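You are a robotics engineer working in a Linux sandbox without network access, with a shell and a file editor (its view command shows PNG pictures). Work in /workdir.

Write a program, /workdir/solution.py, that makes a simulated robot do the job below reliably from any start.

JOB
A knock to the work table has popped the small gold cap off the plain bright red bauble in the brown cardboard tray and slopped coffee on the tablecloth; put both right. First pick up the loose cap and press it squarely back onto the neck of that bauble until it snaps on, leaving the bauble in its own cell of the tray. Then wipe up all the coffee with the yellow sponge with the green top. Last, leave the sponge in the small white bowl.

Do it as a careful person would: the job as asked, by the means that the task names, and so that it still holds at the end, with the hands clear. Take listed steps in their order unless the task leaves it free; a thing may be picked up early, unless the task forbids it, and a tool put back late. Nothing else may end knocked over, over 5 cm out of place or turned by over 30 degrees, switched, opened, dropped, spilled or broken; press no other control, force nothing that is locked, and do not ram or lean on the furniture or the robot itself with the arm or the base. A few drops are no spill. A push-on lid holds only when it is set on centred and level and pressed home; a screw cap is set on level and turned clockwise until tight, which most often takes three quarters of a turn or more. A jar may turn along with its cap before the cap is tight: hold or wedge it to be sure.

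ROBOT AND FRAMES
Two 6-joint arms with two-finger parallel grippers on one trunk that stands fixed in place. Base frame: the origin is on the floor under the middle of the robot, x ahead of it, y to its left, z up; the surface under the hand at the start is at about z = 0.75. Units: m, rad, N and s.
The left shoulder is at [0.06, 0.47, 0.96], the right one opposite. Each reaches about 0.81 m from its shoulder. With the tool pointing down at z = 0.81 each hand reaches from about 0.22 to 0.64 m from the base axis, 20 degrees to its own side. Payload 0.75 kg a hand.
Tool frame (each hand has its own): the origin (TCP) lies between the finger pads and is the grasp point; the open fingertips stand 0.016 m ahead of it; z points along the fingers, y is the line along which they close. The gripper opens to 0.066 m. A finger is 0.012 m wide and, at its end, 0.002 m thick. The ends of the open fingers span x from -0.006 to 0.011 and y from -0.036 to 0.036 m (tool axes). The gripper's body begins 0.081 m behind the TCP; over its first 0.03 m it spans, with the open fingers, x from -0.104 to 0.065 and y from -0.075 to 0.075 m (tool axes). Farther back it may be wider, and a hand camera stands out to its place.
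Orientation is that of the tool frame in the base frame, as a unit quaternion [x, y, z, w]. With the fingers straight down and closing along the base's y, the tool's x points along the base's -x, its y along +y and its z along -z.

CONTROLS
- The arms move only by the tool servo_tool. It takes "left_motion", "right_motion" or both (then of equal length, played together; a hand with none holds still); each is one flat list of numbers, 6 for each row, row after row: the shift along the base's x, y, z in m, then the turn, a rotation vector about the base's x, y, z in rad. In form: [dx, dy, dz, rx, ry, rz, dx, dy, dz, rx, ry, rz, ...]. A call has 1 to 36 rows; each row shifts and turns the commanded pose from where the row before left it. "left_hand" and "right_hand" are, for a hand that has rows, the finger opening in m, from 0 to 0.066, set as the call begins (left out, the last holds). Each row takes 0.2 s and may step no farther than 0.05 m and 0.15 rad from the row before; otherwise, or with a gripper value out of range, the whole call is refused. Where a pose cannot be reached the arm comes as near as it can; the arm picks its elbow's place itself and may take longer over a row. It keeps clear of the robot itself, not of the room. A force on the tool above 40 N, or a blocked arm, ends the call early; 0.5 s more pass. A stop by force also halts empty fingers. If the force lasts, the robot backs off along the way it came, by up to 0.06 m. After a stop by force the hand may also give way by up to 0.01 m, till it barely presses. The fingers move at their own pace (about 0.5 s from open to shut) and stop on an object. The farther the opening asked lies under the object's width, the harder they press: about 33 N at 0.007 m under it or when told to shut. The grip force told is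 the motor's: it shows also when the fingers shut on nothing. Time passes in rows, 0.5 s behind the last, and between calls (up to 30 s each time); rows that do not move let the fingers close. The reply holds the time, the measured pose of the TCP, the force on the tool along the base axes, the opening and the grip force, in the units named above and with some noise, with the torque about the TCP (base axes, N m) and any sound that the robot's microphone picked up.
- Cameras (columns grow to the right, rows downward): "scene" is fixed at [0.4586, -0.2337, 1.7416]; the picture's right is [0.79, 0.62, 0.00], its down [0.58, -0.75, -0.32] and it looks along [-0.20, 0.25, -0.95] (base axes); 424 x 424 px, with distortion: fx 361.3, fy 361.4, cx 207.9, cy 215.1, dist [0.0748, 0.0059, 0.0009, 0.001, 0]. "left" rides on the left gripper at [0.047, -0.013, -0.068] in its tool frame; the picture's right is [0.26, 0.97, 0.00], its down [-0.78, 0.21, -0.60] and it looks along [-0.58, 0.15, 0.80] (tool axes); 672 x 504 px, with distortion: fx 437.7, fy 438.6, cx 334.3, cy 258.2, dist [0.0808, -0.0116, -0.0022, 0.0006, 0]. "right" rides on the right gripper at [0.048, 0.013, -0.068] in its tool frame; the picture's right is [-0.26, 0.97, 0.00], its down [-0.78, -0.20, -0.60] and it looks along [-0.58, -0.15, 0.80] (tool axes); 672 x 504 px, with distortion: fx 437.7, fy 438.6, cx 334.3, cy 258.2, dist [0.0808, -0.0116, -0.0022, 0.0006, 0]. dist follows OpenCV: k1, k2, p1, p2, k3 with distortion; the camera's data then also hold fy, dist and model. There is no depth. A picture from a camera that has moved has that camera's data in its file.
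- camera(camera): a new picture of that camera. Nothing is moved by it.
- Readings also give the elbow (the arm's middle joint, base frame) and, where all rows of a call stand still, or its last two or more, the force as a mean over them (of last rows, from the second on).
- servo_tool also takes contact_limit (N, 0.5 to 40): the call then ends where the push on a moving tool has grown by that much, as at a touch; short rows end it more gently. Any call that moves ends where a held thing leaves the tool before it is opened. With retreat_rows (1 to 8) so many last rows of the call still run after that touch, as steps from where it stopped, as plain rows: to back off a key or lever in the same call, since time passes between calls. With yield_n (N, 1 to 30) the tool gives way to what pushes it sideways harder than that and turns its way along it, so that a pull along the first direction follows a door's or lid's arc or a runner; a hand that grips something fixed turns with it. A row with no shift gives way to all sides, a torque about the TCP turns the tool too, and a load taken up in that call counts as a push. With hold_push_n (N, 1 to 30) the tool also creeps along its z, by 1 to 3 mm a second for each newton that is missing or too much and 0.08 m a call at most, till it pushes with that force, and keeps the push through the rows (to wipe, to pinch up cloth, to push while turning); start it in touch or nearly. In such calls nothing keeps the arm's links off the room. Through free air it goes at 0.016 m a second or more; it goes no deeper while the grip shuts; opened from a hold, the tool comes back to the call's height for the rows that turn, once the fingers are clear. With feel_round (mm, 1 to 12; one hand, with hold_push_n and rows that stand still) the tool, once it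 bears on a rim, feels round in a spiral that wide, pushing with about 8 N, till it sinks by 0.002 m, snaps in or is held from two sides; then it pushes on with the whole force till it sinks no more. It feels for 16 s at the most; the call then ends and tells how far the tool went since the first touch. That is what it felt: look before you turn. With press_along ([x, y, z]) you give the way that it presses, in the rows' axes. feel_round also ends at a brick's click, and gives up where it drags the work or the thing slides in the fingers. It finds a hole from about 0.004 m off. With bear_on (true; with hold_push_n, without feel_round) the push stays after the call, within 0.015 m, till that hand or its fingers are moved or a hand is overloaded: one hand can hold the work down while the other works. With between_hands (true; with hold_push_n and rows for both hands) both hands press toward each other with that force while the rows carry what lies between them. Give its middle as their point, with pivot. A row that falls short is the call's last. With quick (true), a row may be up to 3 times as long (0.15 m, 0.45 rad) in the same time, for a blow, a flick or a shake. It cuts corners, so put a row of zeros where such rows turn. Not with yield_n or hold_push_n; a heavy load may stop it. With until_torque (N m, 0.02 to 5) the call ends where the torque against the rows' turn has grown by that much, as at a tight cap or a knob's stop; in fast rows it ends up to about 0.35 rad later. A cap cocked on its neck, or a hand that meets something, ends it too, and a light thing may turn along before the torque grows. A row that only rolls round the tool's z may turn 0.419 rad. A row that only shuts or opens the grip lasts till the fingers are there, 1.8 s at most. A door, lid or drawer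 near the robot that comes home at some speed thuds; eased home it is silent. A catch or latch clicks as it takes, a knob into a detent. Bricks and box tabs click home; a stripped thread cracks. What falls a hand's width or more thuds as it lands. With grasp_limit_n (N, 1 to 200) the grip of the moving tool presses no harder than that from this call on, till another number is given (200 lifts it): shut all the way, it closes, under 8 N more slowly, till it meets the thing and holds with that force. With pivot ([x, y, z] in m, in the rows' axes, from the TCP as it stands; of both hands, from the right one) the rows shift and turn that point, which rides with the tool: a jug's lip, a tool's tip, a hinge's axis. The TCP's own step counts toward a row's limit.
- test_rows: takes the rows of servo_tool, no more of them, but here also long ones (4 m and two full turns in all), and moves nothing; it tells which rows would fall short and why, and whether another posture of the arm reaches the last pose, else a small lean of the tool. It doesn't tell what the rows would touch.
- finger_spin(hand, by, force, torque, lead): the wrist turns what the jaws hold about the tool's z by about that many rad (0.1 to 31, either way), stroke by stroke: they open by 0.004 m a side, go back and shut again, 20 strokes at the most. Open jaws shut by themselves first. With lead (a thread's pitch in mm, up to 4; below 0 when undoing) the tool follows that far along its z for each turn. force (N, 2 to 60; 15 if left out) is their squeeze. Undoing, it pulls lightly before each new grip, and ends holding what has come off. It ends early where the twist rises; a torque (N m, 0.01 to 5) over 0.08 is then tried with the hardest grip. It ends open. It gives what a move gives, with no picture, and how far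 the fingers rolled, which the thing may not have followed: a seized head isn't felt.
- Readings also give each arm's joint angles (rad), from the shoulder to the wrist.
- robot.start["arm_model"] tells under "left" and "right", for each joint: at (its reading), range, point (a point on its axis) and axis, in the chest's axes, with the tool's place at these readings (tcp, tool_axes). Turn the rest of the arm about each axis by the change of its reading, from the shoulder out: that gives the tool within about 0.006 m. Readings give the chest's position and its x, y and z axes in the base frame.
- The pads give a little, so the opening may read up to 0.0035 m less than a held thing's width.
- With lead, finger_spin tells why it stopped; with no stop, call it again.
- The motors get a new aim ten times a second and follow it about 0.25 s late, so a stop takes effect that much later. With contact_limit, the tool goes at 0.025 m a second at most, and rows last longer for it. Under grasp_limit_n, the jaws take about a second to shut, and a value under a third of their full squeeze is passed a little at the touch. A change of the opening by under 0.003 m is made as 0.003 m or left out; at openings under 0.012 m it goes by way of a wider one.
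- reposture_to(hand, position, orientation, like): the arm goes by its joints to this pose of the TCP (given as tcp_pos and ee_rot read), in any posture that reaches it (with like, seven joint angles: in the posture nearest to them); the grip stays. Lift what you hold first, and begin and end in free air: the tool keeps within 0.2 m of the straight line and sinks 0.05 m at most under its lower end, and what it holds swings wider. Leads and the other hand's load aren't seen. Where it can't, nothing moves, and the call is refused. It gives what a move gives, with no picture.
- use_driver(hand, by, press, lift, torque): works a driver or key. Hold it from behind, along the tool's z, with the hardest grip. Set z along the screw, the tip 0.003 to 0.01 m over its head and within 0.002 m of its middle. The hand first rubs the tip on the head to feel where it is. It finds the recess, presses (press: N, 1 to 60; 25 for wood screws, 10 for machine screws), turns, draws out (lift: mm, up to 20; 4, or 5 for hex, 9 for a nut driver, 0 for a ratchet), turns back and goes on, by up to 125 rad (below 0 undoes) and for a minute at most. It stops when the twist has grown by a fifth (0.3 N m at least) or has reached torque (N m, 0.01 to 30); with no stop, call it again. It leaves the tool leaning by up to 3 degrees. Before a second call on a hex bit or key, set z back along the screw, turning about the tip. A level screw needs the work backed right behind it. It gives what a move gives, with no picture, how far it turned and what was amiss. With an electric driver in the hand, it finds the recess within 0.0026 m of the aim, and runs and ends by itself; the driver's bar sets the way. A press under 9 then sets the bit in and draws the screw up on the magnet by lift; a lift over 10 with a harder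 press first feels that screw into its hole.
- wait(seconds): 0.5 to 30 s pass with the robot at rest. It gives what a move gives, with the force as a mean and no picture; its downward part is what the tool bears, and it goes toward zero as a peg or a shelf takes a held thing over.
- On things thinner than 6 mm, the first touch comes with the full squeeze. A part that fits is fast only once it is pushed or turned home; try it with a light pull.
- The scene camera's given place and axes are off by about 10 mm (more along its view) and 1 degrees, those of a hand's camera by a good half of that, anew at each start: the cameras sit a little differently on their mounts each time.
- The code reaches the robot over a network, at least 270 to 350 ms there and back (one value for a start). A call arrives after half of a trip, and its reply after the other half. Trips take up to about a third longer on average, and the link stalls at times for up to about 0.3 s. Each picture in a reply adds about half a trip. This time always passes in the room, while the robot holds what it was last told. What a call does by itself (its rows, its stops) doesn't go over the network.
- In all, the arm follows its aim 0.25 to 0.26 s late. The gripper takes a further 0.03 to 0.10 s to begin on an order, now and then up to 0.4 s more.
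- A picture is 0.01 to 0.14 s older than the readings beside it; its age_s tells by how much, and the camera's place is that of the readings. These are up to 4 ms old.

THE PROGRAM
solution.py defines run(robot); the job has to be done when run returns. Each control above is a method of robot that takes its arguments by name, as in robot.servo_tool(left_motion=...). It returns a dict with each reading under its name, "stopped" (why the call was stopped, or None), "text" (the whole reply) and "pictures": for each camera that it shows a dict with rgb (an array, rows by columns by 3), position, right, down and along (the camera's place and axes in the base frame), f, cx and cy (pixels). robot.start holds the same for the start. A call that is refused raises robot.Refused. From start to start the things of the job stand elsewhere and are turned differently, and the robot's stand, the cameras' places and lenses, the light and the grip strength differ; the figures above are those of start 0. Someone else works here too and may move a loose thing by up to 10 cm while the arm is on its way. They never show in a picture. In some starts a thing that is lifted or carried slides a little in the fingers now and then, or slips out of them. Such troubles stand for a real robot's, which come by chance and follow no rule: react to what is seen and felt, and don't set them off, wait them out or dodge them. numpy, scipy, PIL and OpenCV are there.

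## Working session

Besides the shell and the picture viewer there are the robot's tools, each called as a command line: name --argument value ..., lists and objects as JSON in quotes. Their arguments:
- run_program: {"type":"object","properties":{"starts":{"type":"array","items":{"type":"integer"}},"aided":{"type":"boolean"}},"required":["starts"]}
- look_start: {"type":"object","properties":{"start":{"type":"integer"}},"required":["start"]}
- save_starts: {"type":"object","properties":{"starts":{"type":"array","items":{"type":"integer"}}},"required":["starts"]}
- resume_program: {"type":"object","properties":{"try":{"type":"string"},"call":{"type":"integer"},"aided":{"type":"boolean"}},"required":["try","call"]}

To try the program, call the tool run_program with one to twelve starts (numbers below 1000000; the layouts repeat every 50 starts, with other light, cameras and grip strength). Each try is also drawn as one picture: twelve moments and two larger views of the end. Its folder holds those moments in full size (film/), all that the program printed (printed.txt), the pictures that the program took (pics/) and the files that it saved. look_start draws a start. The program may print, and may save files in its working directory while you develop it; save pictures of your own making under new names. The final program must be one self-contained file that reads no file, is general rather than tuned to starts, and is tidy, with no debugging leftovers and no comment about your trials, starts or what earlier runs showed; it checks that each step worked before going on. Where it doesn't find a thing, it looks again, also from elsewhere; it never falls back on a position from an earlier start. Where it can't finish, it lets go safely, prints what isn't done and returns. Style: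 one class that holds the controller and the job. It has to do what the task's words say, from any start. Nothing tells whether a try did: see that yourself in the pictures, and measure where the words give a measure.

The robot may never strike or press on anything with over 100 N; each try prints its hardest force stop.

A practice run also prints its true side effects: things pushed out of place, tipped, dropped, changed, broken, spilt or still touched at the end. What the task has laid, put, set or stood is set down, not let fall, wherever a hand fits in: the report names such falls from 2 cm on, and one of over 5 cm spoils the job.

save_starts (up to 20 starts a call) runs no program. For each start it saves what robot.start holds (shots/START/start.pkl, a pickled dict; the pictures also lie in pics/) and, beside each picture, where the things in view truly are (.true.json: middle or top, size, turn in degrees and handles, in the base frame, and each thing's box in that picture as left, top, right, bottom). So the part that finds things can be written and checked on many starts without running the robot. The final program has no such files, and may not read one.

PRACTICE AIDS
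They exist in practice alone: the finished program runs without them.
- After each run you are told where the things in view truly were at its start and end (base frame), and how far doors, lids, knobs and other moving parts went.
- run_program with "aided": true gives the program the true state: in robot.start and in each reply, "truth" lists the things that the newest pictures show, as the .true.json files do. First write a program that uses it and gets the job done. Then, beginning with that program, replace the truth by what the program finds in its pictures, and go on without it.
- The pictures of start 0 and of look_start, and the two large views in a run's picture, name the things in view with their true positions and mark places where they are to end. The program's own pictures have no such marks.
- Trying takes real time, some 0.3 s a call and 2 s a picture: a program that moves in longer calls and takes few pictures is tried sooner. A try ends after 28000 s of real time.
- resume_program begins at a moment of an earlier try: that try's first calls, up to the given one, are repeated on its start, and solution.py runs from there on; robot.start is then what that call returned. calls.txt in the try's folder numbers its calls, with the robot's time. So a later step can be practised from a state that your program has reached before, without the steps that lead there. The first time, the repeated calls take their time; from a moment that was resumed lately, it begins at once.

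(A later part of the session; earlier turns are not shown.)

run_program --starts '[242,243,244,246,247,248,249,218,222,272]'

```text
start 242: the program ran to its end; ended at 293 s after 131 calls; force stops 0; side effects: none; picture: runs/050_start242/film.png
truly, at the start (base frame, m): plain bauble middle [0.424, 0.328, 0.786], turned -90.0 degrees; sponge middle [0.323, -0.081, 0.766]; weighing bowl middle [0.445, -0.225, 0.774], turned -163.0 degrees; bauble cap middle [0.424, 0.256, 0.823], turned -90.0 degrees; bauble cap middle [0.424, 0.184, 0.823], turned -90.0 degrees; bauble cap middle [0.424, 0.112, 0.823], turned -90.0 degrees; bauble cap middle [0.496, 0.256, 0.823], turned -90.0 degrees; bauble cap middle [0.496, 0.184, 0.823], turned -90.0 degrees; plain bauble middle [0.424, 0.256, 0.786], turned -90.0 degrees; plain bauble middle [0.424, 0.184, 0.786], turned -90.0 degrees; bauble cap middle [0.496, 0.328, 0.823], turned -90.0 degrees; plain bauble middle [0.424, 0.112, 0.786], turned -90.0 degrees; plain bauble middle [0.496, 0.256, 0.786], turned -90.0 degrees; plain bauble middle [0.496, 0.184, 0.786], turned -90.0 degrees; bauble cap middle [0.34, 0.07, 0.759], turned -90.0 degrees; bauble tray middle [0.46, 0.22, 0.764], turned -90.0 degrees
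truly, at the end (base frame, m): plain bauble middle [0.423, 0.328, 0.786], turned -90.0 degrees; sponge middle [0.454, -0.216, 0.801]; weighing bowl middle [0.445, -0.225, 0.774], turned -163.0 degrees; bauble cap middle [0.422, 0.328, 0.823], turned -90.0 degrees; bauble cap middle [0.496, 0.328, 0.823], turned -90.0 degrees; bauble cap middle [0.424, 0.256, 0.823], turned -90.0 degrees; plain bauble middle [0.496, 0.328, 0.786], turned -90.0 degrees; plain bauble middle [0.424, 0.256, 0.786], turned -90.0 degrees; bauble cap middle [0.496, 0.256, 0.823], turned -90.0 degrees; bauble cap middle [0.424, 0.184, 0.823], turned -90.0 degrees; plain bauble middle [0.496, 0.256, 0.786], turned -90.0 degrees; cash box key middle [0.57, -0.673, 0.79], turned to 0.0 degrees (shut 0.0, open 90.0)
truly, parts that move: kitchen scale tare button slides from 0 (shut) to 2 (open) mm: -0 at the start, -0 to -0 on the way, -0 at the end; turntable switch slides from 0 (shut) to 14 (open) mm: 0 at the start, 0 to 0 on the way, 0 at the end; turntable plate turns from 0 (shut) to 360 (open) degrees: 0 at the start, 0 to 0 on the way, 0 at the end; cash box lid turns from 0 (shut) to 105 (open) degrees: -0 at the start, -0 to -0 on the way, -0 at the end; cash box key turns from 0 (shut) to 90 (open) degrees: 0 at the start, 0 to 0 on the way, 0 at the end
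Done: cap on, coffee wiped up, sponge in the bowl.

start 243: the program ran to its end; ended at 266 s after 120 calls; force stops 0; side effects: none; picture: runs/050_start243/film.png
truly, at the start (base frame, m): plain bauble middle [0.424, 0.328, 0.786], turned -90.0 degrees; sponge middle [0.375, -0.331, 0.766]; weighing bowl middle [0.496, -0.267, 0.774], turned 90.0 degrees; bauble cap middle [0.424, 0.184, 0.823], turned -90.0 degrees; bauble cap middle [0.424, 0.112, 0.823], turned -90.0 degrees; bauble cap middle [0.424, 0.256, 0.823], turned -90.0 degrees; plain bauble middle [0.424, 0.184, 0.786], turned -90.0 degrees; bauble cap middle [0.496, 0.184, 0.823], turned -90.0 degrees; plain bauble middle [0.424, 0.112, 0.786], turned -90.0 degrees; bauble cap middle [0.34, 0.07, 0.759], turned -90.0 degrees; plain bauble middle [0.424, 0.256, 0.786], turned -90.0 degrees; bauble cap middle [0.496, 0.256, 0.823], turned -90.0 degrees; plain bauble middle [0.496, 0.184, 0.786], turned -90.0 degrees; bauble tray middle [0.46, 0.22, 0.764], turned -90.0 degrees; bauble cap middle [0.496, 0.328, 0.823], turned -90.0 degrees; plain bauble middle [0.496, 0.256, 0.786], turned -90.0 degrees
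truly, at the end (base frame, m): plain bauble middle [0.424, 0.328, 0.786], turned -90.0 degrees; sponge middle [0.507, -0.259, 0.8]; weighing bowl middle [0.496, -0.267, 0.774], turned 90.0 degrees; bauble cap middle [0.424, 0.328, 0.823], turned -90.0 degrees; bauble cap middle [0.496, 0.328, 0.823], turned -90.0 degrees; bauble cap middle [0.424, 0.256, 0.823], turned -90.0 degrees; plain bauble middle [0.496, 0.328, 0.786], turned -90.0 degrees; plain bauble middle [0.424, 0.256, 0.786], turned -90.0 degrees; bauble cap middle [0.496, 0.256, 0.823], turned -90.0 degrees; bauble cap middle [0.424, 0.184, 0.823], turned -90.0 degrees; plain bauble middle [0.496, 0.256, 0.786], turned -90.0 degrees; cash box key middle [0.57, -0.673, 0.79], turned to 0.0 degrees (shut 0.0, open 90.0); plain bauble middle [0.424, 0.184, 0.786], turned -90.0 degrees
truly, parts that move: kitchen scale tare button slides from 0 (shut) to 2 (open) mm: -0 at the start, -0 to -0 on the way, -0 at the end; turntable switch slides from 0 (shut) to 14 (open) mm: 0 at the start, 0 to 0 on the way, 0 at the end; turntable plate turns from 0 (shut) to 360 (open) degrees: 0 at the start, 0 to 0 on the way, 0 at the end; cash box lid turns from 0 (shut) to 105 (open) degrees: -0 at the start, -0 to -0 on the way, -0 at the end; cash box key turns from 0 (shut) to 90 (open) degrees: 0 at the start, 0 to 0 on the way, 0 at the end
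Done: cap on, coffee wiped up, sponge in the bowl.

start 244: the program ran to its end; ended at 805 s after 342 calls; force stops 0; side effects: bead bowl was pushed out of place; picture: runs/050_start244/film.png
truly, at the start (base frame, m): plain bauble middle [0.374, 0.328, 0.786], turned -90.0 degrees; sponge middle [0.344, -0.318, 0.766]; weighing bowl middle [0.415, -0.193, 0.774], turned -90.0 degrees; bauble cap middle [0.374, 0.112, 0.823], turned -90.0 degrees; bauble cap middle [0.374, 0.184, 0.823], turned -90.0 degrees; bauble cap middle [0.374, 0.256, 0.823], turned -90.0 degrees; bauble cap middle [0.446, 0.184, 0.823], turned -90.0 degrees; plain bauble middle [0.374, 0.112, 0.786], turned -90.0 degrees; plain bauble middle [0.374, 0.184, 0.786], turned -90.0 degrees; bauble cap middle [0.446, 0.256, 0.823], turned -90.0 degrees; plain bauble middle [0.374, 0.256, 0.786], turned -90.0 degrees; plain bauble middle [0.446, 0.184, 0.786], turned -90.0 degrees; bauble cap middle [0.29, 0.07, 0.759], turned -90.0 degrees; bauble tray middle [0.41, 0.22, 0.764], turned -90.0 degrees; plain bauble middle [0.446, 0.256, 0.786], turned -90.0 degrees; bauble cap middle [0.446, 0.328, 0.823], turned -90.0 degrees
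truly, at the end (base frame, m): plain bauble middle [0.373, 0.329, 0.786], turned -90.0 degrees; sponge middle [0.432, -0.088, 0.766]; weighing bowl middle [0.499, -0.241, 0.774], turned -21.0 degrees; bauble cap middle [0.371, 0.33, 0.823], turned -90.0 degrees; bauble cap middle [0.446, 0.328, 0.823], turned -90.0 degrees; bauble cap middle [0.374, 0.256, 0.823], turned -90.0 degrees; plain bauble middle [0.446, 0.328, 0.786], turned -90.0 degrees; plain bauble middle [0.374, 0.256, 0.786], turned -90.0 degrees; bauble cap middle [0.446, 0.256, 0.823], turned -90.0 degrees; bauble cap middle [0.374, 0.184, 0.823], turned -90.0 degrees; plain bauble middle [0.446, 0.256, 0.786], turned -90.0 degrees; cash box key middle [0.52, -0.673, 0.79], turned to 0.0 degrees (shut 0.0, open 90.0); white print blank middle [0.545, 0.51, 0.751], turned -90.0 degrees; engraver switch middle [0.634, 0.337, 0.95], slid to 0.0 (shut 0.0, open 0.014); gift card middle [0.545, -0.46, 0.75], turned -90.0 degrees; plain bauble middle [0.374, 0.184, 0.786], turned -90.0 degrees
truly, parts that move: kitchen scale tare button slides from 0 (shut) to 2 (open) mm: -0 at the start, -0 to -0 on the way, -0 at the end; engraver switch slides from 0 (shut) to 14 (open) mm: 0 at the start, 0 to 0 on the way, 0 at the end; turntable switch slides from 0 (shut) to 14 (open) mm: 0 at the start, 0 to 0 on the way, 0 at the end; turntable plate turns from 0 (shut) to 360 (open) degrees: 0 at the start, 0 to 0 on the way, 0 at the end; cash box lid turns from 0 (shut) to 105 (open) degrees: -0 at the start, -0 to -0 on the way, -0 at the end; cash box key turns from 0 (shut) to 90 (open) degrees: 0 at the start, 0 to 0 on the way, 0 at the end
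Not done: the sponge is not in the bowl (it would not stay there)

start 246: the program ran to its end; ended at 251 s after 107 calls; force stops 0; side effects: none; picture: runs/050_start246/film.png
truly, at the start (base frame, m): plain bauble middle [0.424, 0.278, 0.786], turned -90.0 degrees; sponge middle [0.338, -0.362, 0.766]; weighing bowl middle [0.501, -0.271, 0.774], turned -10.0 degrees; bauble cap middle [0.424, 0.134, 0.823], turned -90.0 degrees; bauble cap middle [0.424, 0.062, 0.823], turned -90.0 degrees; bauble cap middle [0.424, 0.206, 0.823], turned -90.0 degrees; plain bauble middle [0.424, 0.134, 0.786], turned -90.0 degrees; plain bauble middle [0.424, 0.062, 0.786], turned -90.0 degrees; bauble cap middle [0.34, 0.02, 0.759], turned -90.0 degrees; bauble cap middle [0.496, 0.134, 0.823], turned -90.0 degrees; plain bauble middle [0.424, 0.206, 0.786], turned -90.0 degrees; kitchen scale tare button middle [0.589, -0.155, 0.769], slid to -0.0 (shut 0.0, open 0.002); bauble cap middle [0.496, 0.206, 0.823], turned -90.0 degrees; plain bauble middle [0.496, 0.134, 0.786], turned -90.0 degrees; bauble tray middle [0.46, 0.17, 0.764], turned -90.0 degrees; plain bauble middle [0.496, 0.206, 0.786], turned -90.0 degrees
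truly, at the end (base frame, m): plain bauble middle [0.425, 0.278, 0.786], turned -90.0 degrees; sponge middle [0.515, -0.265, 0.8]; weighing bowl middle [0.501, -0.271, 0.774], turned -10.0 degrees; bauble cap middle [0.425, 0.278, 0.823], turned -90.0 degrees; bauble cap middle [0.496, 0.278, 0.823], turned -90.0 degrees; bauble cap middle [0.424, 0.206, 0.823], turned -90.0 degrees; plain bauble middle [0.496, 0.278, 0.786], turned -90.0 degrees; plain bauble middle [0.424, 0.206, 0.786], turned -90.0 degrees; bauble cap middle [0.496, 0.206, 0.823], turned -90.0 degrees
truly, parts that move: kitchen scale tare button slides from 0 (shut) to 2 (open) mm: -0 at the start, -0 to -0 on the way, -0 at the end; turntable switch slides from 0 (shut) to 14 (open) mm: 0 at the start, 0 to 0 on the way, 0 at the end; turntable plate turns from 0 (shut) to 360 (open) degrees: 0 at the start, 0 to 0 on the way, 0 at the end; cash box lid turns from 0 (shut) to 105 (open) degrees: -0 at the start, -0 to -0 on the way, -0 at the end
Done: cap on, coffee wiped up, sponge in the bowl.

start 247: the program ran to its end; ended at 280 s after 125 calls; force stops 0; side effects: none; picture: runs/050_start247/film.png
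truly, at the start (base frame, m): plain bauble middle [0.374, 0.328, 0.786], turned -90.0 degrees; sponge middle [0.384, -0.337, 0.766]; weighing bowl middle [0.393, -0.198, 0.774], turned 140.0 degrees; bauble cap middle [0.374, 0.184, 0.823], turned -90.0 degrees; bauble cap middle [0.374, 0.112, 0.823], turned -90.0 degrees; bauble cap middle [0.374, 0.256, 0.823], turned -90.0 degrees; bauble cap middle [0.446, 0.184, 0.823], turned -90.0 degrees; plain bauble middle [0.374, 0.184, 0.786], turned -90.0 degrees; plain bauble middle [0.374, 0.112, 0.786], turned -90.0 degrees; bauble cap middle [0.446, 0.256, 0.823], turned -90.0 degrees; plain bauble middle [0.374, 0.256, 0.786], turned -90.0 degrees; plain bauble middle [0.446, 0.184, 0.786], turned -90.0 degrees; bauble cap middle [0.29, 0.07, 0.759], turned -90.0 degrees; plain bauble middle [0.446, 0.256, 0.786], turned -90.0 degrees; bauble tray middle [0.41, 0.22, 0.764], turned -90.0 degrees; kitchen scale tare button middle [0.539, -0.105, 0.769], slid to -0.0 (shut 0.0, open 0.002)
truly, at the end (base frame, m): plain bauble middle [0.373, 0.328, 0.786], turned -90.0 degrees; sponge middle [0.403, -0.188, 0.8]; weighing bowl middle [0.393, -0.198, 0.774], turned 140.0 degrees; bauble cap middle [0.372, 0.328, 0.823], turned -173.0 degrees; bauble cap middle [0.446, 0.328, 0.823], turned -90.0 degrees; bauble cap middle [0.374, 0.256, 0.823], turned -90.0 degrees; plain bauble middle [0.446, 0.328, 0.786], turned -90.0 degrees; plain bauble middle [0.374, 0.256, 0.786], turned -90.0 degrees; bauble cap middle [0.446, 0.256, 0.823], turned -90.0 degrees; plain bauble middle [0.446, 0.256, 0.786], turned -90.0 degrees; bauble cap middle [0.374, 0.184, 0.823], turned -90.0 degrees; cash box key middle [0.52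, -0.673, 0.79], turned to 0.0 degrees (shut 0.0, open 90.0); heat press switch middle [0.534, 0.627, 0.771], slid to 0.0 (shut 0.0, open 0.014); white print blank middle [0.545, 0.51, 0.751], turned -90.0 degrees; gift card middle [0.545, -0.46, 0.75], turned -90.0 degrees; engraver switch middle [0.634, 0.337, 0.95], slid to 0.0 (shut 0.0, open 0.014)
truly, parts that move: kitchen scale tare button slides from 0 (shut) to 2 (open) mm: -0 at the start, -0 to -0 on the way, -0 at the end; heat press switch slides from 0 (shut) to 14 (open) mm: 0 at the start, 0 to 0 on the way, 0 at the end; engraver switch slides from 0 (shut) to 14 (open) mm: 0 at the start, 0 to 0 on the way, 0 at the end; turntable switch slides from 0 (shut) to 14 (open) mm: 0 at the start, 0 to 0 on the way, 0 at the end; turntable plate turns from 0 (shut) to 360 (open) degrees: 0 at the start, 0 to 0 on the way, 0 at the end; cash box lid turns from 0 (shut) to 105 (open) degrees: -0 at the start, -0 to -0 on the way, -0 at the end; cash box key turns from 0 (shut) to 90 (open) degrees: 0 at the start, 0 to 0 on the way, 0 at the end
Done: cap on, coffee wiped up, sponge in the bowl.

start 248: the program ran to its end; ended at 595 s after 283 calls; force stops 0; side effects: none; picture: runs/050_start248/film.png
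truly, at the start (base frame, m): plain bauble middle [0.374, 0.278, 0.786], turned -90.0 degrees; sponge middle [0.316, -0.219, 0.766]; weighing bowl middle [0.388, -0.353, 0.774], turned 163.0 degrees; bauble cap middle [0.374, 0.062, 0.823], turned -90.0 degrees; bauble cap middle [0.374, 0.134, 0.823], turned -90.0 degrees; kitchen scale tare button middle [0.539, -0.155, 0.769], slid to -0.0 (shut 0.0, open 0.002); bauble cap middle [0.374, 0.206, 0.823], turned -90.0 degrees; plain bauble middle [0.374, 0.062, 0.786], turned -90.0 degrees; bauble cap middle [0.446, 0.134, 0.823], turned -90.0 degrees; plain bauble middle [0.374, 0.134, 0.786], turned -90.0 degrees; bauble cap middle [0.446, 0.206, 0.823], turned -90.0 degrees; bauble cap middle [0.29, 0.02, 0.759], turned -90.0 degrees; plain bauble middle [0.374, 0.206, 0.786], turned -90.0 degrees; transfer sheet middle [0.57, -0.28, 0.751], its own corners [[0.525, -0.235, 0.75], [0.525, -0.325, 0.75], [0.615, -0.325, 0.75], [0.615, -0.235, 0.75]], 100% lying open; plain bauble middle [0.446, 0.134, 0.786], turned -90.0 degrees; bauble tray middle [0.41, 0.17, 0.764], turned -90.0 degrees
truly, at the end (base frame, m): plain bauble middle [0.374, 0.277, 0.786], turned -91.0 degrees; sponge middle [0.437, -0.411, 0.8]; weighing bowl middle [0.424, -0.415, 0.774], turned 162.0 degrees; bauble cap middle [0.376, 0.276, 0.823], turned -99.0 degrees; bauble cap middle [0.445, 0.278, 0.823], turned -90.0 degrees; bauble cap middle [0.374, 0.206, 0.823], turned -90.0 degrees; plain bauble middle [0.445, 0.278, 0.786], turned -90.0 degrees; rubber stamp middle [0.54, -0.39, 0.789], turned -90.0 degrees; plain bauble middle [0.374, 0.206, 0.786], turned -90.0 degrees; gift card middle [0.545, -0.51, 0.75], turned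 -90.0 degrees; bauble cap middle [0.446, 0.206, 0.823], turned -90.0 degrees; white print blank middle [0.545, 0.46, 0.751], turned -90.0 degrees; cash box key middle [0.52, -0.723, 0.79], turned to 0.0 degrees (shut 0.0, open 90.0); plain bauble middle [0.446, 0.206, 0.786], turned -90.0 degrees; bauble cap middle [0.374, 0.134, 0.823], turned -90.0 degrees
truly, parts that move: kitchen scale tare button slides from 0 (shut) to 2 (open) mm: -0 at the start, -0 to -0 on the way, -0 at the end; cash box key turns from 0 (shut) to 90 (open) degrees: 0 at the start, 0 to 0 on the way, 0 at the end; turntable switch slides from 0 (shut) to 14 (open) mm: 0 at the start, 0 to 0 on the way, 0 at the end; cash box lid turns from 0 (shut) to 105 (open) degrees: -0 at the start, -0 to -0 on the way, -0 at the end; turntable plate turns from 0 (shut) to 360 (open) degrees: 0 at the start, 0 to 0 on the way, 0 at the end
Done: cap on, coffee wiped up, sponge in the bowl.

start 249: the program ran to its end; ended at 265 s after 122 calls; force stops 0; side effects: none; picture: runs/050_start249/film.png
truly, at the start (base frame, m): plain bauble middle [0.374, 0.328, 0.786], turned -90.0 degrees; sponge middle [0.281, -0.154, 0.766]; weighing bowl middle [0.366, -0.292, 0.774], turned -147.0 degrees; bauble cap middle [0.374, 0.112, 0.823], turned -90.0 degrees; bauble cap middle [0.374, 0.184, 0.823], turned -90.0 degrees; bauble cap middle [0.374, 0.256, 0.823], turned -90.0 degrees; plain bauble middle [0.374, 0.112, 0.786], turned -90.0 degrees; plain bauble middle [0.374, 0.184, 0.786], turned -90.0 degrees; bauble cap middle [0.446, 0.184, 0.823], turned -90.0 degrees; bauble cap middle [0.29, 0.07, 0.759], turned -90.0 degrees; plain bauble middle [0.374, 0.256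, 0.786], turned -90.0 degrees; bauble cap middle [0.446, 0.256, 0.823], turned -90.0 degrees; plain bauble middle [0.446, 0.184, 0.786], turned -90.0 degrees; bauble tray middle [0.41, 0.22, 0.764], turned -90.0 degrees; plain bauble middle [0.446, 0.256, 0.786], turned -90.0 degrees; bauble cap middle [0.446, 0.328, 0.823], turned -90.0 degrees
truly, at the end (base frame, m): plain bauble middle [0.374, 0.329, 0.786], turned -90.0 degrees; sponge middle [0.38, -0.286, 0.8]; weighing bowl middle [0.366, -0.292, 0.774], turned -147.0 degrees; bauble cap middle [0.373, 0.33, 0.823], turned -90.0 degrees; bauble cap middle [0.446, 0.328, 0.823], turned -90.0 degrees; bauble cap middle [0.374, 0.256, 0.823], turned -90.0 degrees; plain bauble middle [0.446, 0.328, 0.786], turned -90.0 degrees; plain bauble middle [0.374, 0.256, 0.786], turned -90.0 degrees; bauble cap middle [0.446, 0.256, 0.823], turned -90.0 degrees; cash box key middle [0.52, -0.673, 0.79], turned to 0.0 degrees (shut 0.0, open 90.0); plain bauble middle [0.446, 0.256, 0.786], turned -90.0 degrees; bauble cap middle [0.374, 0.184, 0.823], turned -90.0 degrees; heat press switch middle [0.534, 0.627, 0.771], slid to 0.0 (shut 0.0, open 0.014); gift card middle [0.545, -0.46, 0.75], turned -90.0 degrees; white print blank middle [0.545, 0.51, 0.751], turned -90.0 degrees; rubber stamp middle [0.54, -0.34, 0.789], turned -90.0 degrees
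truly, parts that move: kitchen scale tare button slides from 0 (shut) to 2 (open) mm: -0 at the start, -0 to -0 on the way, -0 at the end; heat press switch slides from 0 (shut) to 14 (open) mm: 0 at the start, 0 to 0 on the way, 0 at the end; engraver switch slides from 0 (shut) to 14 (open) mm: 0 at the start, 0 to 0 on the way, 0 at the end; turntable switch slides from 0 (shut) to 14 (open) mm: 0 at the start, 0 to 0 on the way, 0 at the end; turntable plate turns from 0 (shut) to 360 (open) degrees: 0 at the start, 0 to 0 on the way, 0 at the end; cash box lid turns from 0 (shut) to 105 (open) degrees: -0 at the start, -0 to -0 on the way, -0 at the end; cash box key turns from 0 (shut) to 90 (open) degrees: 0 at the start, 0 to 0 on the way, 0 at the end
Done: cap on, coffee wiped up, sponge in the bowl.

start 218: the program ran to its end; ended at 285 s after 131 calls; force stops 0; side effects: none; picture: runs/050_start218/film.png
truly, at the start (base frame, m): plain bauble middle [0.374, 0.278, 0.786], turned -90.0 degrees; sponge middle [0.337, -0.294, 0.766]; weighing bowl middle [0.463, -0.26, 0.774], turned -4.0 degrees; bauble cap middle [0.374, 0.134, 0.823], turned -90.0 degrees; bauble cap middle [0.374, 0.206, 0.823], turned -90.0 degrees; bauble cap middle [0.446, 0.134, 0.823], turned -90.0 degrees; bauble cap middle [0.446, 0.206, 0.823], turned -90.0 degrees; bauble cap middle [0.374, 0.062, 0.823], turned -90.0 degrees; plain bauble middle [0.374, 0.134, 0.786], turned -90.0 degrees; plain bauble middle [0.374, 0.206, 0.786], turned -90.0 degrees; bauble cap middle [0.446, 0.278, 0.823], turned -90.0 degrees; plain bauble middle [0.446, 0.134, 0.786], turned -90.0 degrees; plain bauble middle [0.446, 0.206, 0.786], turned -90.0 degrees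; bauble tray middle [0.41, 0.17, 0.764], turned -90.0 degrees; plain bauble middle [0.374, 0.062, 0.786], turned -90.0 degrees; plain bauble middle [0.446, 0.278, 0.786], turned -90.0 degrees
truly, at the end (base frame, m): plain bauble middle [0.367, 0.28, 0.786], turned -88.0 degrees; sponge middle [0.476, -0.252, 0.801]; weighing bowl middle [0.463, -0.26, 0.774], turned -4.0 degrees; bauble cap middle [0.373, 0.279, 0.823], turned 156.0 degrees; bauble cap middle [0.446, 0.278, 0.823], turned -90.0 degrees; bauble cap middle [0.374, 0.206, 0.823], turned -90.0 degrees; plain bauble middle [0.445, 0.278, 0.786], turned -90.0 degrees; plain bauble middle [0.373, 0.206, 0.786], turned -90.0 degrees; rubber stamp middle [0.54, -0.39, 0.789], turned -90.0 degrees; white print blank middle [0.545, 0.46, 0.751], turned -90.0 degrees; bauble cap middle [0.446, 0.206, 0.823], turned -90.0 degrees; gift card middle [0.545, -0.51, 0.75], turned -90.0 degrees; cash box key middle [0.52, -0.723, 0.79], turned to 0.0 degrees (shut 0.0, open 90.0); plain bauble middle [0.445, 0.206, 0.786], turned -90.0 degrees; bauble cap middle [0.374, 0.134, 0.823], turned -90.0 degrees
truly, parts that move: kitchen scale tare button slides from 0 (shut) to 2 (open) mm: -0 at the start, -0 to -0 on the way, -0 at the end; turntable switch slides from 0 (shut) to 14 (open) mm: 0 at the start, 0 to 0 on the way, 0 at the end; turntable plate turns from 0 (shut) to 360 (open) degrees: 0 at the start, 0 to 0 on the way, 0 at the end; cash box lid turns from 0 (shut) to 105 (open) degrees: -0 at the start, -0 to -0 on the way, -0 at the end; cash box key turns from 0 (shut) to 90 (open) degrees: 0 at the start, 0 to 0 on the way, 0 at the end
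Done: cap on, coffee wiped up, sponge in the bowl.

start 222: the program ran to its end; ended at 526 s after 235 calls; force stops 0; side effects: none; picture: runs/050_start222/film.png
truly, at the start (base frame, m): plain bauble middle [0.374, 0.278, 0.786], turned -90.0 degrees; sponge middle [0.269, -0.203, 0.766]; weighing bowl middle [0.445, -0.252, 0.774], turned -180.0 degrees; bauble cap middle [0.374, 0.134, 0.823], turned -90.0 degrees; bauble cap middle [0.374, 0.062, 0.823], turned -90.0 degrees; bauble cap middle [0.374, 0.206, 0.823], turned -90.0 degrees; bauble cap middle [0.446, 0.134, 0.823], turned -90.0 degrees; plain bauble middle [0.374, 0.134, 0.786], turned -90.0 degrees; bauble cap middle [0.446, 0.206, 0.823], turned -90.0 degrees; plain bauble middle [0.374, 0.062, 0.786], turned -90.0 degrees; plain bauble middle [0.374, 0.206, 0.786], turned -90.0 degrees; plain bauble middle [0.446, 0.134, 0.786], turned -90.0 degrees; bauble cap middle [0.446, 0.278, 0.823], turned -90.0 degrees; plain bauble middle [0.446, 0.206, 0.786], turned -90.0 degrees; bauble tray middle [0.41, 0.17, 0.764], turned -90.0 degrees; plain bauble middle [0.446, 0.278, 0.786], turned -90.0 degrees
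truly, at the end (base frame, m): plain bauble middle [0.371, 0.276, 0.786], turned -89.0 degrees; sponge middle [0.457, -0.244, 0.8]; weighing bowl middle [0.445, -0.252, 0.774], turned -180.0 degrees; bauble cap middle [0.368, 0.273, 0.823], turned -86.0 degrees; bauble cap middle [0.446, 0.278, 0.823], turned -90.0 degrees; bauble cap middle [0.374, 0.206, 0.823], turned -90.0 degrees; plain bauble middle [0.446, 0.278, 0.786], turned -90.0 degrees; heat press switch middle [0.534, 0.577, 0.771], slid to 0.0 (shut 0.0, open 0.014); rubber stamp middle [0.54, -0.39, 0.789], turned -90.0 degrees; plain bauble middle [0.374, 0.206, 0.786], turned -90.0 degrees; bauble cap middle [0.446, 0.206, 0.823], turned -90.0 degrees; gift card middle [0.545, -0.51, 0.75], turned -90.0 degrees; cash box key middle [0.52, -0.723, 0.79], turned to 0.0 degrees (shut 0.0, open 90.0); plain bauble middle [0.446, 0.206, 0.786], turned -90.0 degrees; bauble cap middle [0.374, 0.134, 0.823], turned -90.0 degrees
truly, parts that move: kitchen scale tare button slides from 0 (shut) to 2 (open) mm: -0 at the start, -0 to -0 on the way, -0 at the end; turntable switch slides from 0 (shut) to 14 (open) mm: 0 at the start, 0 to 0 on the way, 0 at the end; heat press switch slides from 0 (shut) to 14 (open) mm: 0 at the start, 0 to 0 on the way, 0 at the end; turntable plate turns from 0 (shut) to 360 (open) degrees: 0 at the start, 0 to 0 on the way, 0 at the end; cash box lid turns from 0 (shut) to 105 (open) degrees: -0 at the start, -0 to -0 on the way, -0 at the end; cash box key turns from 0 (shut) to 90 (open) degrees: 0 at the start, 0 to 0 on the way, 0 at the end
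Done: cap on, coffee wiped up, sponge in the bowl.

start 272: the program ran to its end; ended at 274 s after 122 calls; force stops 0; side effects: none; picture: runs/050_start272/film.png
truly, at the start (base frame, m): plain bauble middle [0.374, 0.278, 0.786], turned -90.0 degrees; sponge middle [0.269, -0.203, 0.766]; weighing bowl middle [0.445, -0.252, 0.774], turned -180.0 degrees; bauble cap middle [0.374, 0.134, 0.823], turned -90.0 degrees; bauble cap middle [0.374, 0.062, 0.823], turned -90.0 degrees; bauble cap middle [0.374, 0.206, 0.823], turned -90.0 degrees; bauble cap middle [0.446, 0.134, 0.823], turned -90.0 degrees; bauble cap middle [0.446, 0.206, 0.823], turned -90.0 degrees; plain bauble middle [0.374, 0.134, 0.786], turned -90.0 degrees; plain bauble middle [0.374, 0.062, 0.786], turned -90.0 degrees; plain bauble middle [0.374, 0.206, 0.786], turned -90.0 degrees; plain bauble middle [0.446, 0.134, 0.786], turned -90.0 degrees; bauble cap middle [0.446, 0.278, 0.823], turned -90.0 degrees; plain bauble middle [0.446, 0.206, 0.786], turned -90.0 degrees; bauble tray middle [0.41, 0.17, 0.764], turned -90.0 degrees; bauble cap middle [0.29, 0.02, 0.759], turned -90.0 degrees
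truly, at the end (base frame, m): plain bauble middle [0.374, 0.277, 0.786], turned -90.0 degrees; sponge middle [0.457, -0.244, 0.8]; weighing bowl middle [0.445, -0.252, 0.774], turned -180.0 degrees; bauble cap middle [0.375, 0.276, 0.823], turned -89.0 degrees; bauble cap middle [0.446, 0.278, 0.823], turned -90.0 degrees; bauble cap middle [0.374, 0.206, 0.823], turned -90.0 degrees; plain bauble middle [0.446, 0.278, 0.786], turned -90.0 degrees; plain bauble middle [0.374, 0.206, 0.786], turned -90.0 degrees; rubber stamp middle [0.54, -0.39, 0.789], turned -90.0 degrees; bauble cap middle [0.446, 0.206, 0.823], turned -90.0 degrees; gift card middle [0.545, -0.51, 0.75], turned -90.0 degrees; cash box key middle [0.52, -0.723, 0.79], turned to 0.0 degrees (shut 0.0, open 90.0); plain bauble middle [0.446, 0.206, 0.786], turned -90.0 degrees; engraver switch middle [0.634, 0.287, 0.95], slid to 0.0 (shut 0.0, open 0.014)
truly, parts that move: kitchen scale tare button slides from 0 (shut) to 2 (open) mm: -0 at the start, -0 to -0 on the way, -0 at the end; turntable switch slides from 0 (shut) to 14 (open) mm: 0 at the start, 0 to 0 on the way, 0 at the end; engraver switch slides from 0 (shut) to 14 (open) mm: 0 at the start, 0 to 0 on the way, 0 at the end; turntable plate turns from 0 (shut) to 360 (open) degrees: 0 at the start, 0 to 0 on the way, 0 at the end; cash box lid turns from 0 (shut) to 105 (open) degrees: -0 at the start, -0 to -0 on the way, -0 at the end; cash box key turns from 0 (shut) to 90 (open) degrees: 0 at the start, 0 to 0 on the way, 0 at the end
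Done: cap on, coffee wiped up, sponge in the bowl.
```

```bash
cd /workdir
grep -v '   \.' runs/050_start244/log.txt | sed -n '/locate (right spot_bowl/,$p' | grep -vE 'find_vertical|find_sponge|dents|  look' | cut -c1-190 | head -70
```

```text
t74 > locate (right spot_bowl bowl None)
t79 spot_bowl ({centre=[ 406.8 -188.8  799. ] way=[1000.    0.    0.] length=0.0075 width=0.006 score=0.8635})
t79 spot_bowl ({centre=[ 406.8 -188.8  799. ] way=[1000.    0.    0.] length=0.0075 width=0.006 score=0.8635})
t85 spot_bowl ({centre=[ 416.  -195.2  799. ] way=[   0. 1000.    0.] length=0.018 width=0.012 score=0.9785} {centre=[ 401.1 -199.9  799. ] way=[1000.    0.    0.] length=0.021 width=0.0195 
t85 locate (view {centre=[ 416.  -195.2  799. ] way=[   0. 1000.    0.] length=0.018 width=0.012 score=0.9785})
t95 find_rim {centre=[ 430.  -200.2  807. ] score=0.6672}
t102 find_rim {centre=[ 444.  -190.2  793. ] score=0.8382}
t102 > locate (right spot_bowl bowl [ 416.  -195.2  799. ])
t106 spot_bowl ()
t112 spot_bowl ({centre=[419.8 -92.3 799. ] way=[ 707.1 -707.1    0. ] length=0.009985 width=0.007864 score=0.9288})
t112 spot_bowl ({centre=[419.8 -92.3 799. ] way=[ 707.1 -707.1    0. ] length=0.009985 width=0.007864 score=0.9288})
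t119 spot_bowl ({centre=[ 429.7 -101.3  799. ] way=[ 316.2 -948.7    0. ] length=0.008141 width=0.00482 score=0.8083} {centre=[ 418.4 -108.4  799. ] way=[ 800. -600.    0.] length=0.0192 wid
t119 locate (view {centre=[ 429.7 -101.3  799. ] way=[ 316.2 -948.7    0. ] length=0.008141 width=0.00482 score=0.8083})
t132 find_rim {centre=[428.7 -97.3 801. ] score=1.989}
t139 find_rim {centre=[427.7 -98.3 801. ] score=1.628}
t146 spot_bowl ({centre=[419.7 -92.2 799. ] way=[ 316.2 -948.7    0. ] length=0.01146 width=0.008141 score=0.9267})
t146 spot_bowl ({centre=[419.7 -92.2 799. ] way=[ 316.2 -948.7    0. ] length=0.01146 width=0.008141 score=0.9267})
t146 scene_shift [ 8.  -6.1  2. ]
t146 > locate (right spot_coffee coffee)
t146 spot_bowl ({centre=[419.8 -92.2 799. ] way=[ 707.1 -707.1    0. ] length=0.009985 width=0.007864 score=0.9305})
t146 spot_coffee ({centre=[402.6 -25.4 750. ] way=[967.4 253.4   0. ] length=0.1018 width=0.0728 score=0.5882} {centre=[613. 166. 750.] way=[1000.    0.    0.] length=0.156 width=0.154 score
t154 spot_coffee ({centre=[507.8 308.3 750. ] way=[367.2 930.2   0. ] length=0.13 width=0.04136 score=0.6185} {centre=[406.4 -38.  750. ] way=[889.8 456.3   0. ] length=0.09787 width=0.0688 
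t154 locate (view {centre=[406.4 -38.  750. ] way=[889.8 456.3   0. ] length=0.09787 width=0.0688 score=0.6016})
t161 spot_bowl ({centre=[419.8 -92.2 799. ] way=[   0. 1000.    0.] length=0.009 width=0.0075 score=0.9155})
t161 spot_coffee ({centre=[401.8 -26.2 750. ] way=[961.5 274.7   0. ] length=0.1014 width=0.0737 score=0.5857} {centre=[613. 166. 750.] way=[1000.    0.    0.] length=0.156 width=0.154 score
t161 scene_shift [  4.7 -11.8   0. ]
t161 > take_sponge (right)
t163 > locate (right spot_sponge sponge None)
t163 spot_bowl ({centre=[419.7 -92.1 799. ] way=[ 447.2 -894.4    0. ] length=0.01089 width=0.008208 score=0.9333})
t163 spot_sponge ({centre=[ 336.5 -313.2  782. ] way=[997.1  76.7   0. ] length=0.09388 width=0.06366 score=-0.0009969} {centre=[ 337.2 -297.9  831. ] way=[998.1  62.4   0. ] length=0.08945 
t168 spot_sponge ({centre=[ 345. -321.  782.] way=[1000.    0.    0.] length=0.096 width=0.064 score=-0.003105})
t168 locate (view {centre=[ 345. -321.  782.] way=[1000.    0.    0.] length=0.096 width=0.064 score=-0.003105})
t186 straddle True
t193 has_sponge True
t193 > wipe (right . . [  4.7 -11.8   0. ])
t244 spot_stains ({centre=[391.9 -74.3 750. ] way=[943.  332.8   0. ] length=0.05081 width=0.02164 score=0.6156} {centre=[446.6 -39.2 750. ] way=[998.5  55.5   0. ] length=0.0446 width=0.020
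t244 has_sponge True
t244 > take_sponge (right)
t244 has_sponge True
t244 > wipe (right . . [  4.7 -11.8   0. ])
t321 spot_stains ()
t321 has_sponge True
t321 > take_sponge (right)
t321 has_sponge True
t321 > carry_to_bowl (right)
t321 spot_bowl ({centre=[ 491.5 -235.9  799. ] way=[1000.    0.    0.] length=0.009 width=0.0075 score=0.9301})
t334 rim_beneath False
t340 spot_bowl ({centre=[ 491.5 -236.   799. ] way=[894.4 447.2   0. ] length=0.01022 width=0.007537 score=0.9497})
t351 rim_beneath False
t351 carry_to_bowl ([427.7 -98.3 810. ] .)
t351 has_sponge True
t351 > put_sponge [427.7 -98.3 801. ]
t371 > leave_sponge (right 0.833)
t376 > tuck_in (right)
t379 tuck_in False
t379 > take_sponge (right)
t381 > locate (right spot_sponge sponge None)
t386 spot_bowl ({centre=[ 491.4 -236.2  799. ] way=[832.1 554.7   0. ] length=0.008988 width=0.007324 score=0.9077})
t386 spot_sponge ({centre=[427.  -98.4 782. ] way=[514.5 857.5   0. ] length=0.09358 width=0.06305 score=-0.0005985} {centre=[423.2 -93.7 831. ] way=[519.9 854.2   0. ] length=0.08868 width=
t393 spot_sponge ({centre=[ 436.4 -109.3  782. ] way=[588.2 808.7   0. ] length=0.09537 width=0.06508 score=-0.003028})
t393 locate (view {centre=[ 436.4 -109.3  782. ] way=[588.2 808.7   0. ] length=0.09537 width=0.06508 score=-0.003028})
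t413 straddle True
t420 has_sponge True
t420 > carry_to_bowl (right)
t427 spot_bowl ({centre=[ 491.6 -235.9  799. ] way=[   0. 1000.    0.] length=0.009 width=0.009 score=0.9297})
t442 rim_beneath False
t448 spot_bowl ({centre=[ 491.5 -236.   799. ] way=[   0. 1000.    0.] length=0.009 width=0.009 score=0.9303})
t463 rim_beneath False
t463 carry_to_bowl ([427.7 -98.3 810. ] .)
t463 has_sponge True
```

View /workdir/runs/050_start244/film.png

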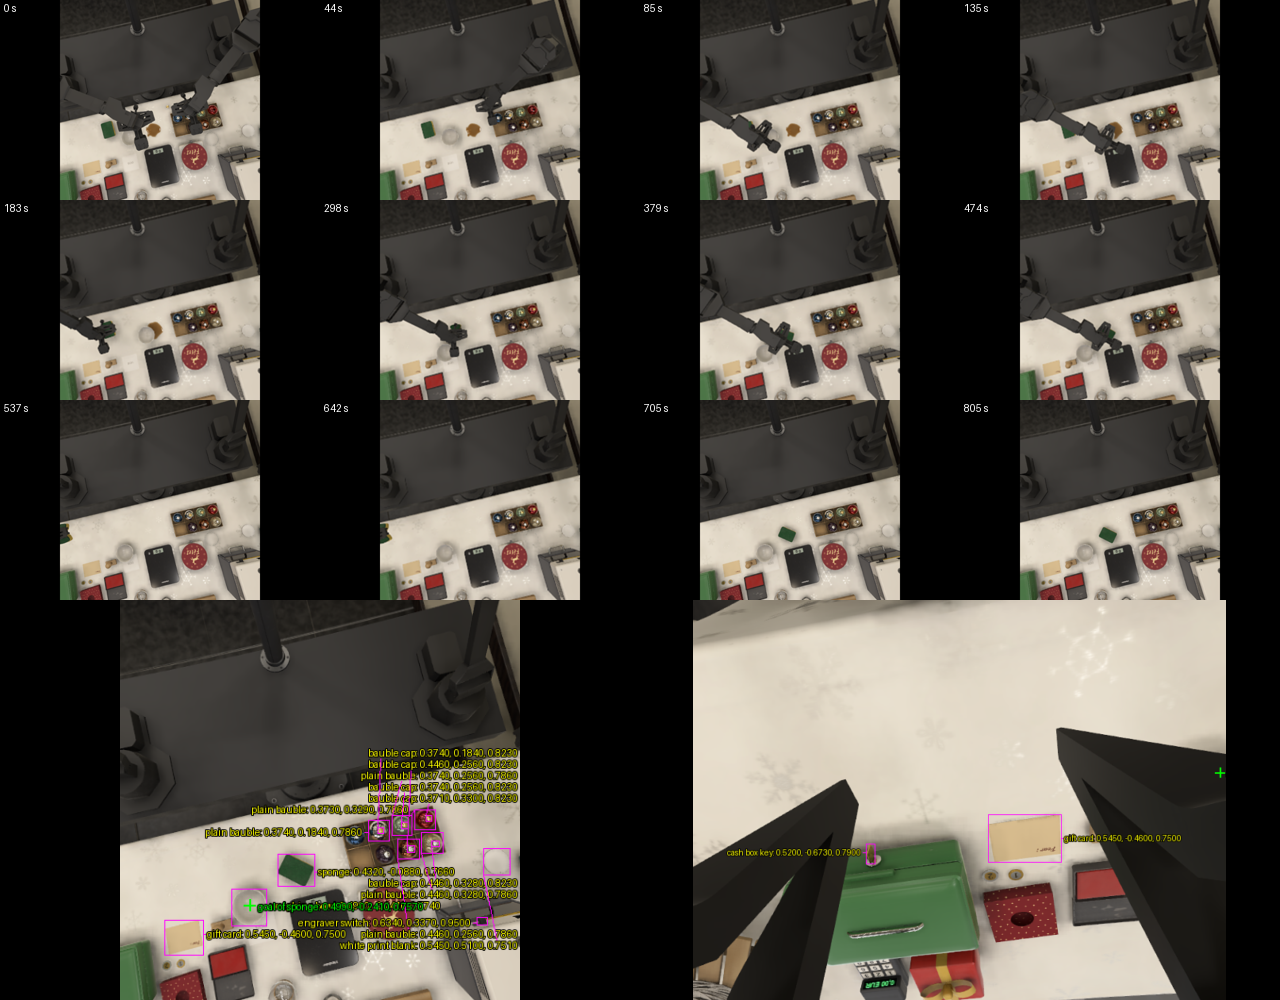

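```bash
cd /workdir; for s in 248 222; do echo == $s; grep -v '   \.' runs/050_start$s/log.txt | grep -vE 'find_vertical|  look|spot_bowl|spot_sponge|spot_coffee|find_held|sits_as_before True|find_neck \{|cap_on_cloth \[|spot_bauble|locate \(view|has_sponge True' | sed 's/way=\[[^]]*\]//g; s/  */ /g' | cut -c1-120 | awk '{k=$2; if(k=="find_sponge"&&k==p) next; p=k; print}' | head -75; done
```

```text
== 248
t10 > take_cap (left)
t12 > locate (left spot_cap cap None)
t12 spot_cap ({centre=[297. 40.8 755. ] length=0.0135 width=0.012 score=0.2126} {centre=[ 625.5 -541.3 755. ] length=0.0
t19 spot_cap ({centre=[288. 17.5 755. ] length=0.0165 width=0.0165 score=0.2375})
t46 take_cap [ 0.1 -0. 2.4]
t46 > set_cap_on ([ 0.1 -0. 2.4])
t68 TOUCH False off [ 0.8 0.2 -0.1] aim [-0.4 -0.1 35. ] held [-0.3 -0. 2.4] F [-1.9 2. 11.6]
t81 TOUCH False off [ 0.2 -0. -0.3] aim [-0.6 0.1 35. ] held [-0.3 0. 2.4] F [-7.4 7.3 8.5]
t93 TOUCH False off [ 0.9 -0.3 -0.8] aim [-0.8 0.1 35. ] held [-0.5 0. 2.4] F [-6. 4.4 11.4]
t98 sits_as_before False
t98 > set_down (left [275.3 279. 784. ])
t112 set_down [276. 278. 750.]
t112 set_cap_on False
t112 > take_cap (left)
t113 > locate (left spot_cap cap [276. 278. 750.])
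t116 spot_cap ({centre=[277.1 281.1 755. ] length=0.01741 width=0.01635 score=0.229})
t137 take_cap [-0.4 -0. 0.4]
t137 > set_cap_on ([-0.4 -0. 0.4])
t170 TOUCH False off [ 0.9 -0.2 0.7] aim [ 1.4 -0.1 35. ] held [-1.1 -0. 0.4] F [-3.2 2.9 12.7]
t197 TOUCH False off [-0.6 0.3 0.3] aim [ 0.8 0.2 35. ] held [-1.1 0. 0.4] F [-6.8 4. 11.7]
t216 TOUCH False off [ 0. -0.1 0.5] aim [ 2.7 0.3 34.9] held [-1.2 0. 0.4] F [-7.7 6. 11.1]
t231 TOUCH False off [ 1.4 -0.5 0.5] aim [-0.3 0.2 35. ] held [-1.2 0. 0.4] F [-8.1 4.6 11.9]
t241 TOUCH False off [ 0.3 -1.1 0.7] aim [ 2.1 0. 34.9] held [-1.2 0. 0.4] F [-8. 5.3 9.8]
t262 TOUCH False off [ 0. -0.4 0.5] aim [ 1.9 -0.4 34.9] held [-1.1 0. 0.4] F [-7.7 6.5 10.1]
t275 TOUCH False off [ 0.5 -0.1 0.7] aim [ 0.7 -0.4 34.9] held [-1. 0. 0.4] F [-6. 5.3 9.6]
t289 TOUCH False off [-0.1 -0.5 0.3] aim [ 2.6 -0.5 34.9] held [-1.2 0. 0.4] F [ 1.3 0.8 13.7]
t304 TOUCH False off [0.3 0.2 0.3] aim [ 1.6 -0.6 34.9] held [-1.2 0. 0.4] F [-8.3 6.6 12.6]
t321 TOUCH False off [0.1 0.2 0.5] aim [ 2.9 -0.7 34.9] held [-1.2 0. 0.4] F [-3.6 3.3 11.5]
t336 TOUCH False off [ 0.3 -0.3 0.6] aim [ 0. -0.6 34.9] held [-1.2 0. 0.4] F [-3.6 2.3 12.2]
t355 TOUCH True off [-1. 0.7 -2.7] aim [ 1.5 -1. 34.9] held [-1.2 0. 0.4] F [-2. 0.7 6.1]
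t355 > press (left [ 0. 0. 6000.])
t356 press True
t356 > press (left [ 0. 0. 10000.])
t357 press True
t357 > press (left [ 0. 0. 13000.])
t359 !! heard: snap
t359 press True
t359 > press (left [0. 0. 0.])
t360 press True
t362 set_cap_on True
t364 cap_on_neck [ 34. -18. 999.3]
t382 find_rim {centre=[ 406.6 -364.2 809. ] score=0.812}
t387 find_rim {centre=[ 407.6 -361.2 821. ] score=0.8333}
t402 find_rim {centre=[ 425.4 -414.8 799. ] score=1.889}
t408 find_rim {centre=[ 425.4 -414.8 799. ] score=1.912}
t414 scene_shift [-12.1 -21. 0. ]
t434 scene_shift [ -0.4 -20.4 0. ]
t434 > take_sponge (right)
t442 find_sponge {centre=[ 319.2 -221.9 779.9] up=[ -7.2 -2.8 1000. ]}
t460 dents [-0. 1.8]
t460 > leave_sponge (right 0.7804)
t465 find_sponge {centre=[ 319.4 -219.2 780.1] up=[ -2.7 7.2 1000. ]}
t476 dents [ 0.2 -0. ]
t480 dents [0. 0.]
t480 straddle True
t482 !! stopped in row 3 (right hand): the held thing left the tool; the commanded pose is now the measured one
t487 > wipe (right . . [ -0.4 -20.4 0. ])
t551 spot_stains ()
t551 > take_sponge (right)
t551 > carry_to_bowl (right)
t562 rim_beneath True
t562 carry_to_bowl ([ 425.4 -414.8 808. ] .)
t562 > put_sponge [ 425.4 -414.8 799. ]
t571 find_sponge {centre=[ 423.7 -415.2 829.1] up=[-17. -10. 999.8]}
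t574 !! stopped in row 3 (right hand): the held thing left the tool; the commanded pose is now the measured one
t581 > leave_sponge (right 0.831)
t586 > tuck_in (right)
t589 find_sponge {centre=[ 427.4 -414.8 811.1] up=[-626.4 -145.6 765.8]}
t589 tuck_in True
t589 > bowl_is_filled ()
t594 bowl_is_filled True
== 222
t10 > take_cap (left)
t12 > locate (left spot_cap cap None)
t12 spot_cap ({centre=[310. 27.9 755. ] length=0.01679 width=0.01432 score=0.216} {centre=[ 629.6 -571.6 755. ] length=0
t20 spot_cap ({centre=[294. 23.5 755. ] length=0.0165 width=0.0165 score=0.2264})
t46 take_cap [-0. -0. 0.4]
t46 > set_cap_on ([-0. -0. 0.4])
t66 TOUCH False off [ 1.2 -0.4 0.6] aim [-0.7 -0. 35. ] held [-0.6 -0. 0.4] F [-5.7 2.3 10.2]
t93 TOUCH False off [ 2.4 -0.8 -0. ] aim [-0.6 0.1 35. ] held [-0.7 -0. 0.4] F [-10.4 5.1 9.9]
t120 TOUCH False off [ 0.3 -0.6 0.1] aim [-1.3 0.1 35. ] held [-0.6 0. 0.4] F [-4.6 3.3 12.4]
t147 TOUCH False off [-0.2 -1.1 0.3] aim [ 0.7 0.3 35. ] held [-0.6 0. 0.4] F [-8.5 4.9 7.7]
t174 TOUCH False off [ 0. -0.1 0. ] aim [-0.6 0.4 35. ] held [-0.5 0. 0.4] F [-3.6 2.8 11.3]
t191 TOUCH False off [-0.3 -1.1 0.4] aim [ 0.8 0.8 35. ] held [-0.7 0. 0.4] F [-7.3 4.1 10.7]
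t214 TOUCH False off [-0.1 0.2 0.4] aim [-2.7 0.6 35. ] held [-0.7 0. 0.4] F [-1.4 -0.7 10.6]
t241 TOUCH True off [-1.2 0.5 -2.9] aim [-1.5 0.3 35. ] held [-0.7 0. 0.4] F [-5.8 5.1 6.8]
t241 > press (left [ 0. 0. 6000.])
t242 press True
t242 > press (left [ 0. 0. 10000.])
t243 press True
t243 > press (left [ 0. 0. 13000.])
t245 press True
t245 > press (left [0. 0. 0.])
t246 !! heard: snap
t246 press True
t248 set_cap_on True
t254 cap_on_neck [-119.6 -79.7 989.6]
t271 find_rim {centre=[ 444.5 -258.5 801. ] score=1.992}
t283 find_rim {centre=[ 444.5 -257.5 801. ] score=1.937}
t290 scene_shift [-19.8 -6. 2. ]
t304 scene_shift [-13.4 -12.3 0. ]
t304 > take_sponge (right)
t316 find_sponge {centre=[ 259.7 -202.4 781.8] up=[ 44.9 -42.5 998.1]}
t342 dents [ 3.5 -0.1]
t342 > leave_sponge (right 0.7819)
t347 find_sponge {centre=[ 268.1 -209.9 781.7] up=[ 54.5 -56.3 996.9]}
t360 dents [ 0.1 -0.1]
t363 dents [ 0. -0.]
t363 straddle True
t371 > wipe (right . . [-13.4 -12.3 0. ])
t426 spot_stains ({centre=[ 405.7 -115. 750. ] length=0.05757 width=0.02258 score=0.5481})
t426 > take_sponge (right)
t426 > wipe (right . . [-13.4 -12.3 0. ])
t476 spot_stains ()
t476 > take_sponge (right)
t476 > carry_to_bowl (right)
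t492 rim_beneath True
t492 carry_to_bowl ([ 444.5 -257.5 810. ] .)
t492 > put_sponge [ 444.5 -257.5 801. ]
t501 find_sponge {centre=[ 444.6 -257.5 830. ] up=[ -0.6 -16.9 999.9]}
t511 > leave_sponge (right 0.833)
t516 > tuck_in (right)
t519 find_sponge {centre=[ 447.1 -254. 811.2] up=[-585.9 -386.9 712.1]}
t519 tuck_in True
t519 > bowl_is_filled ()
t525 bowl_is_filled True
```

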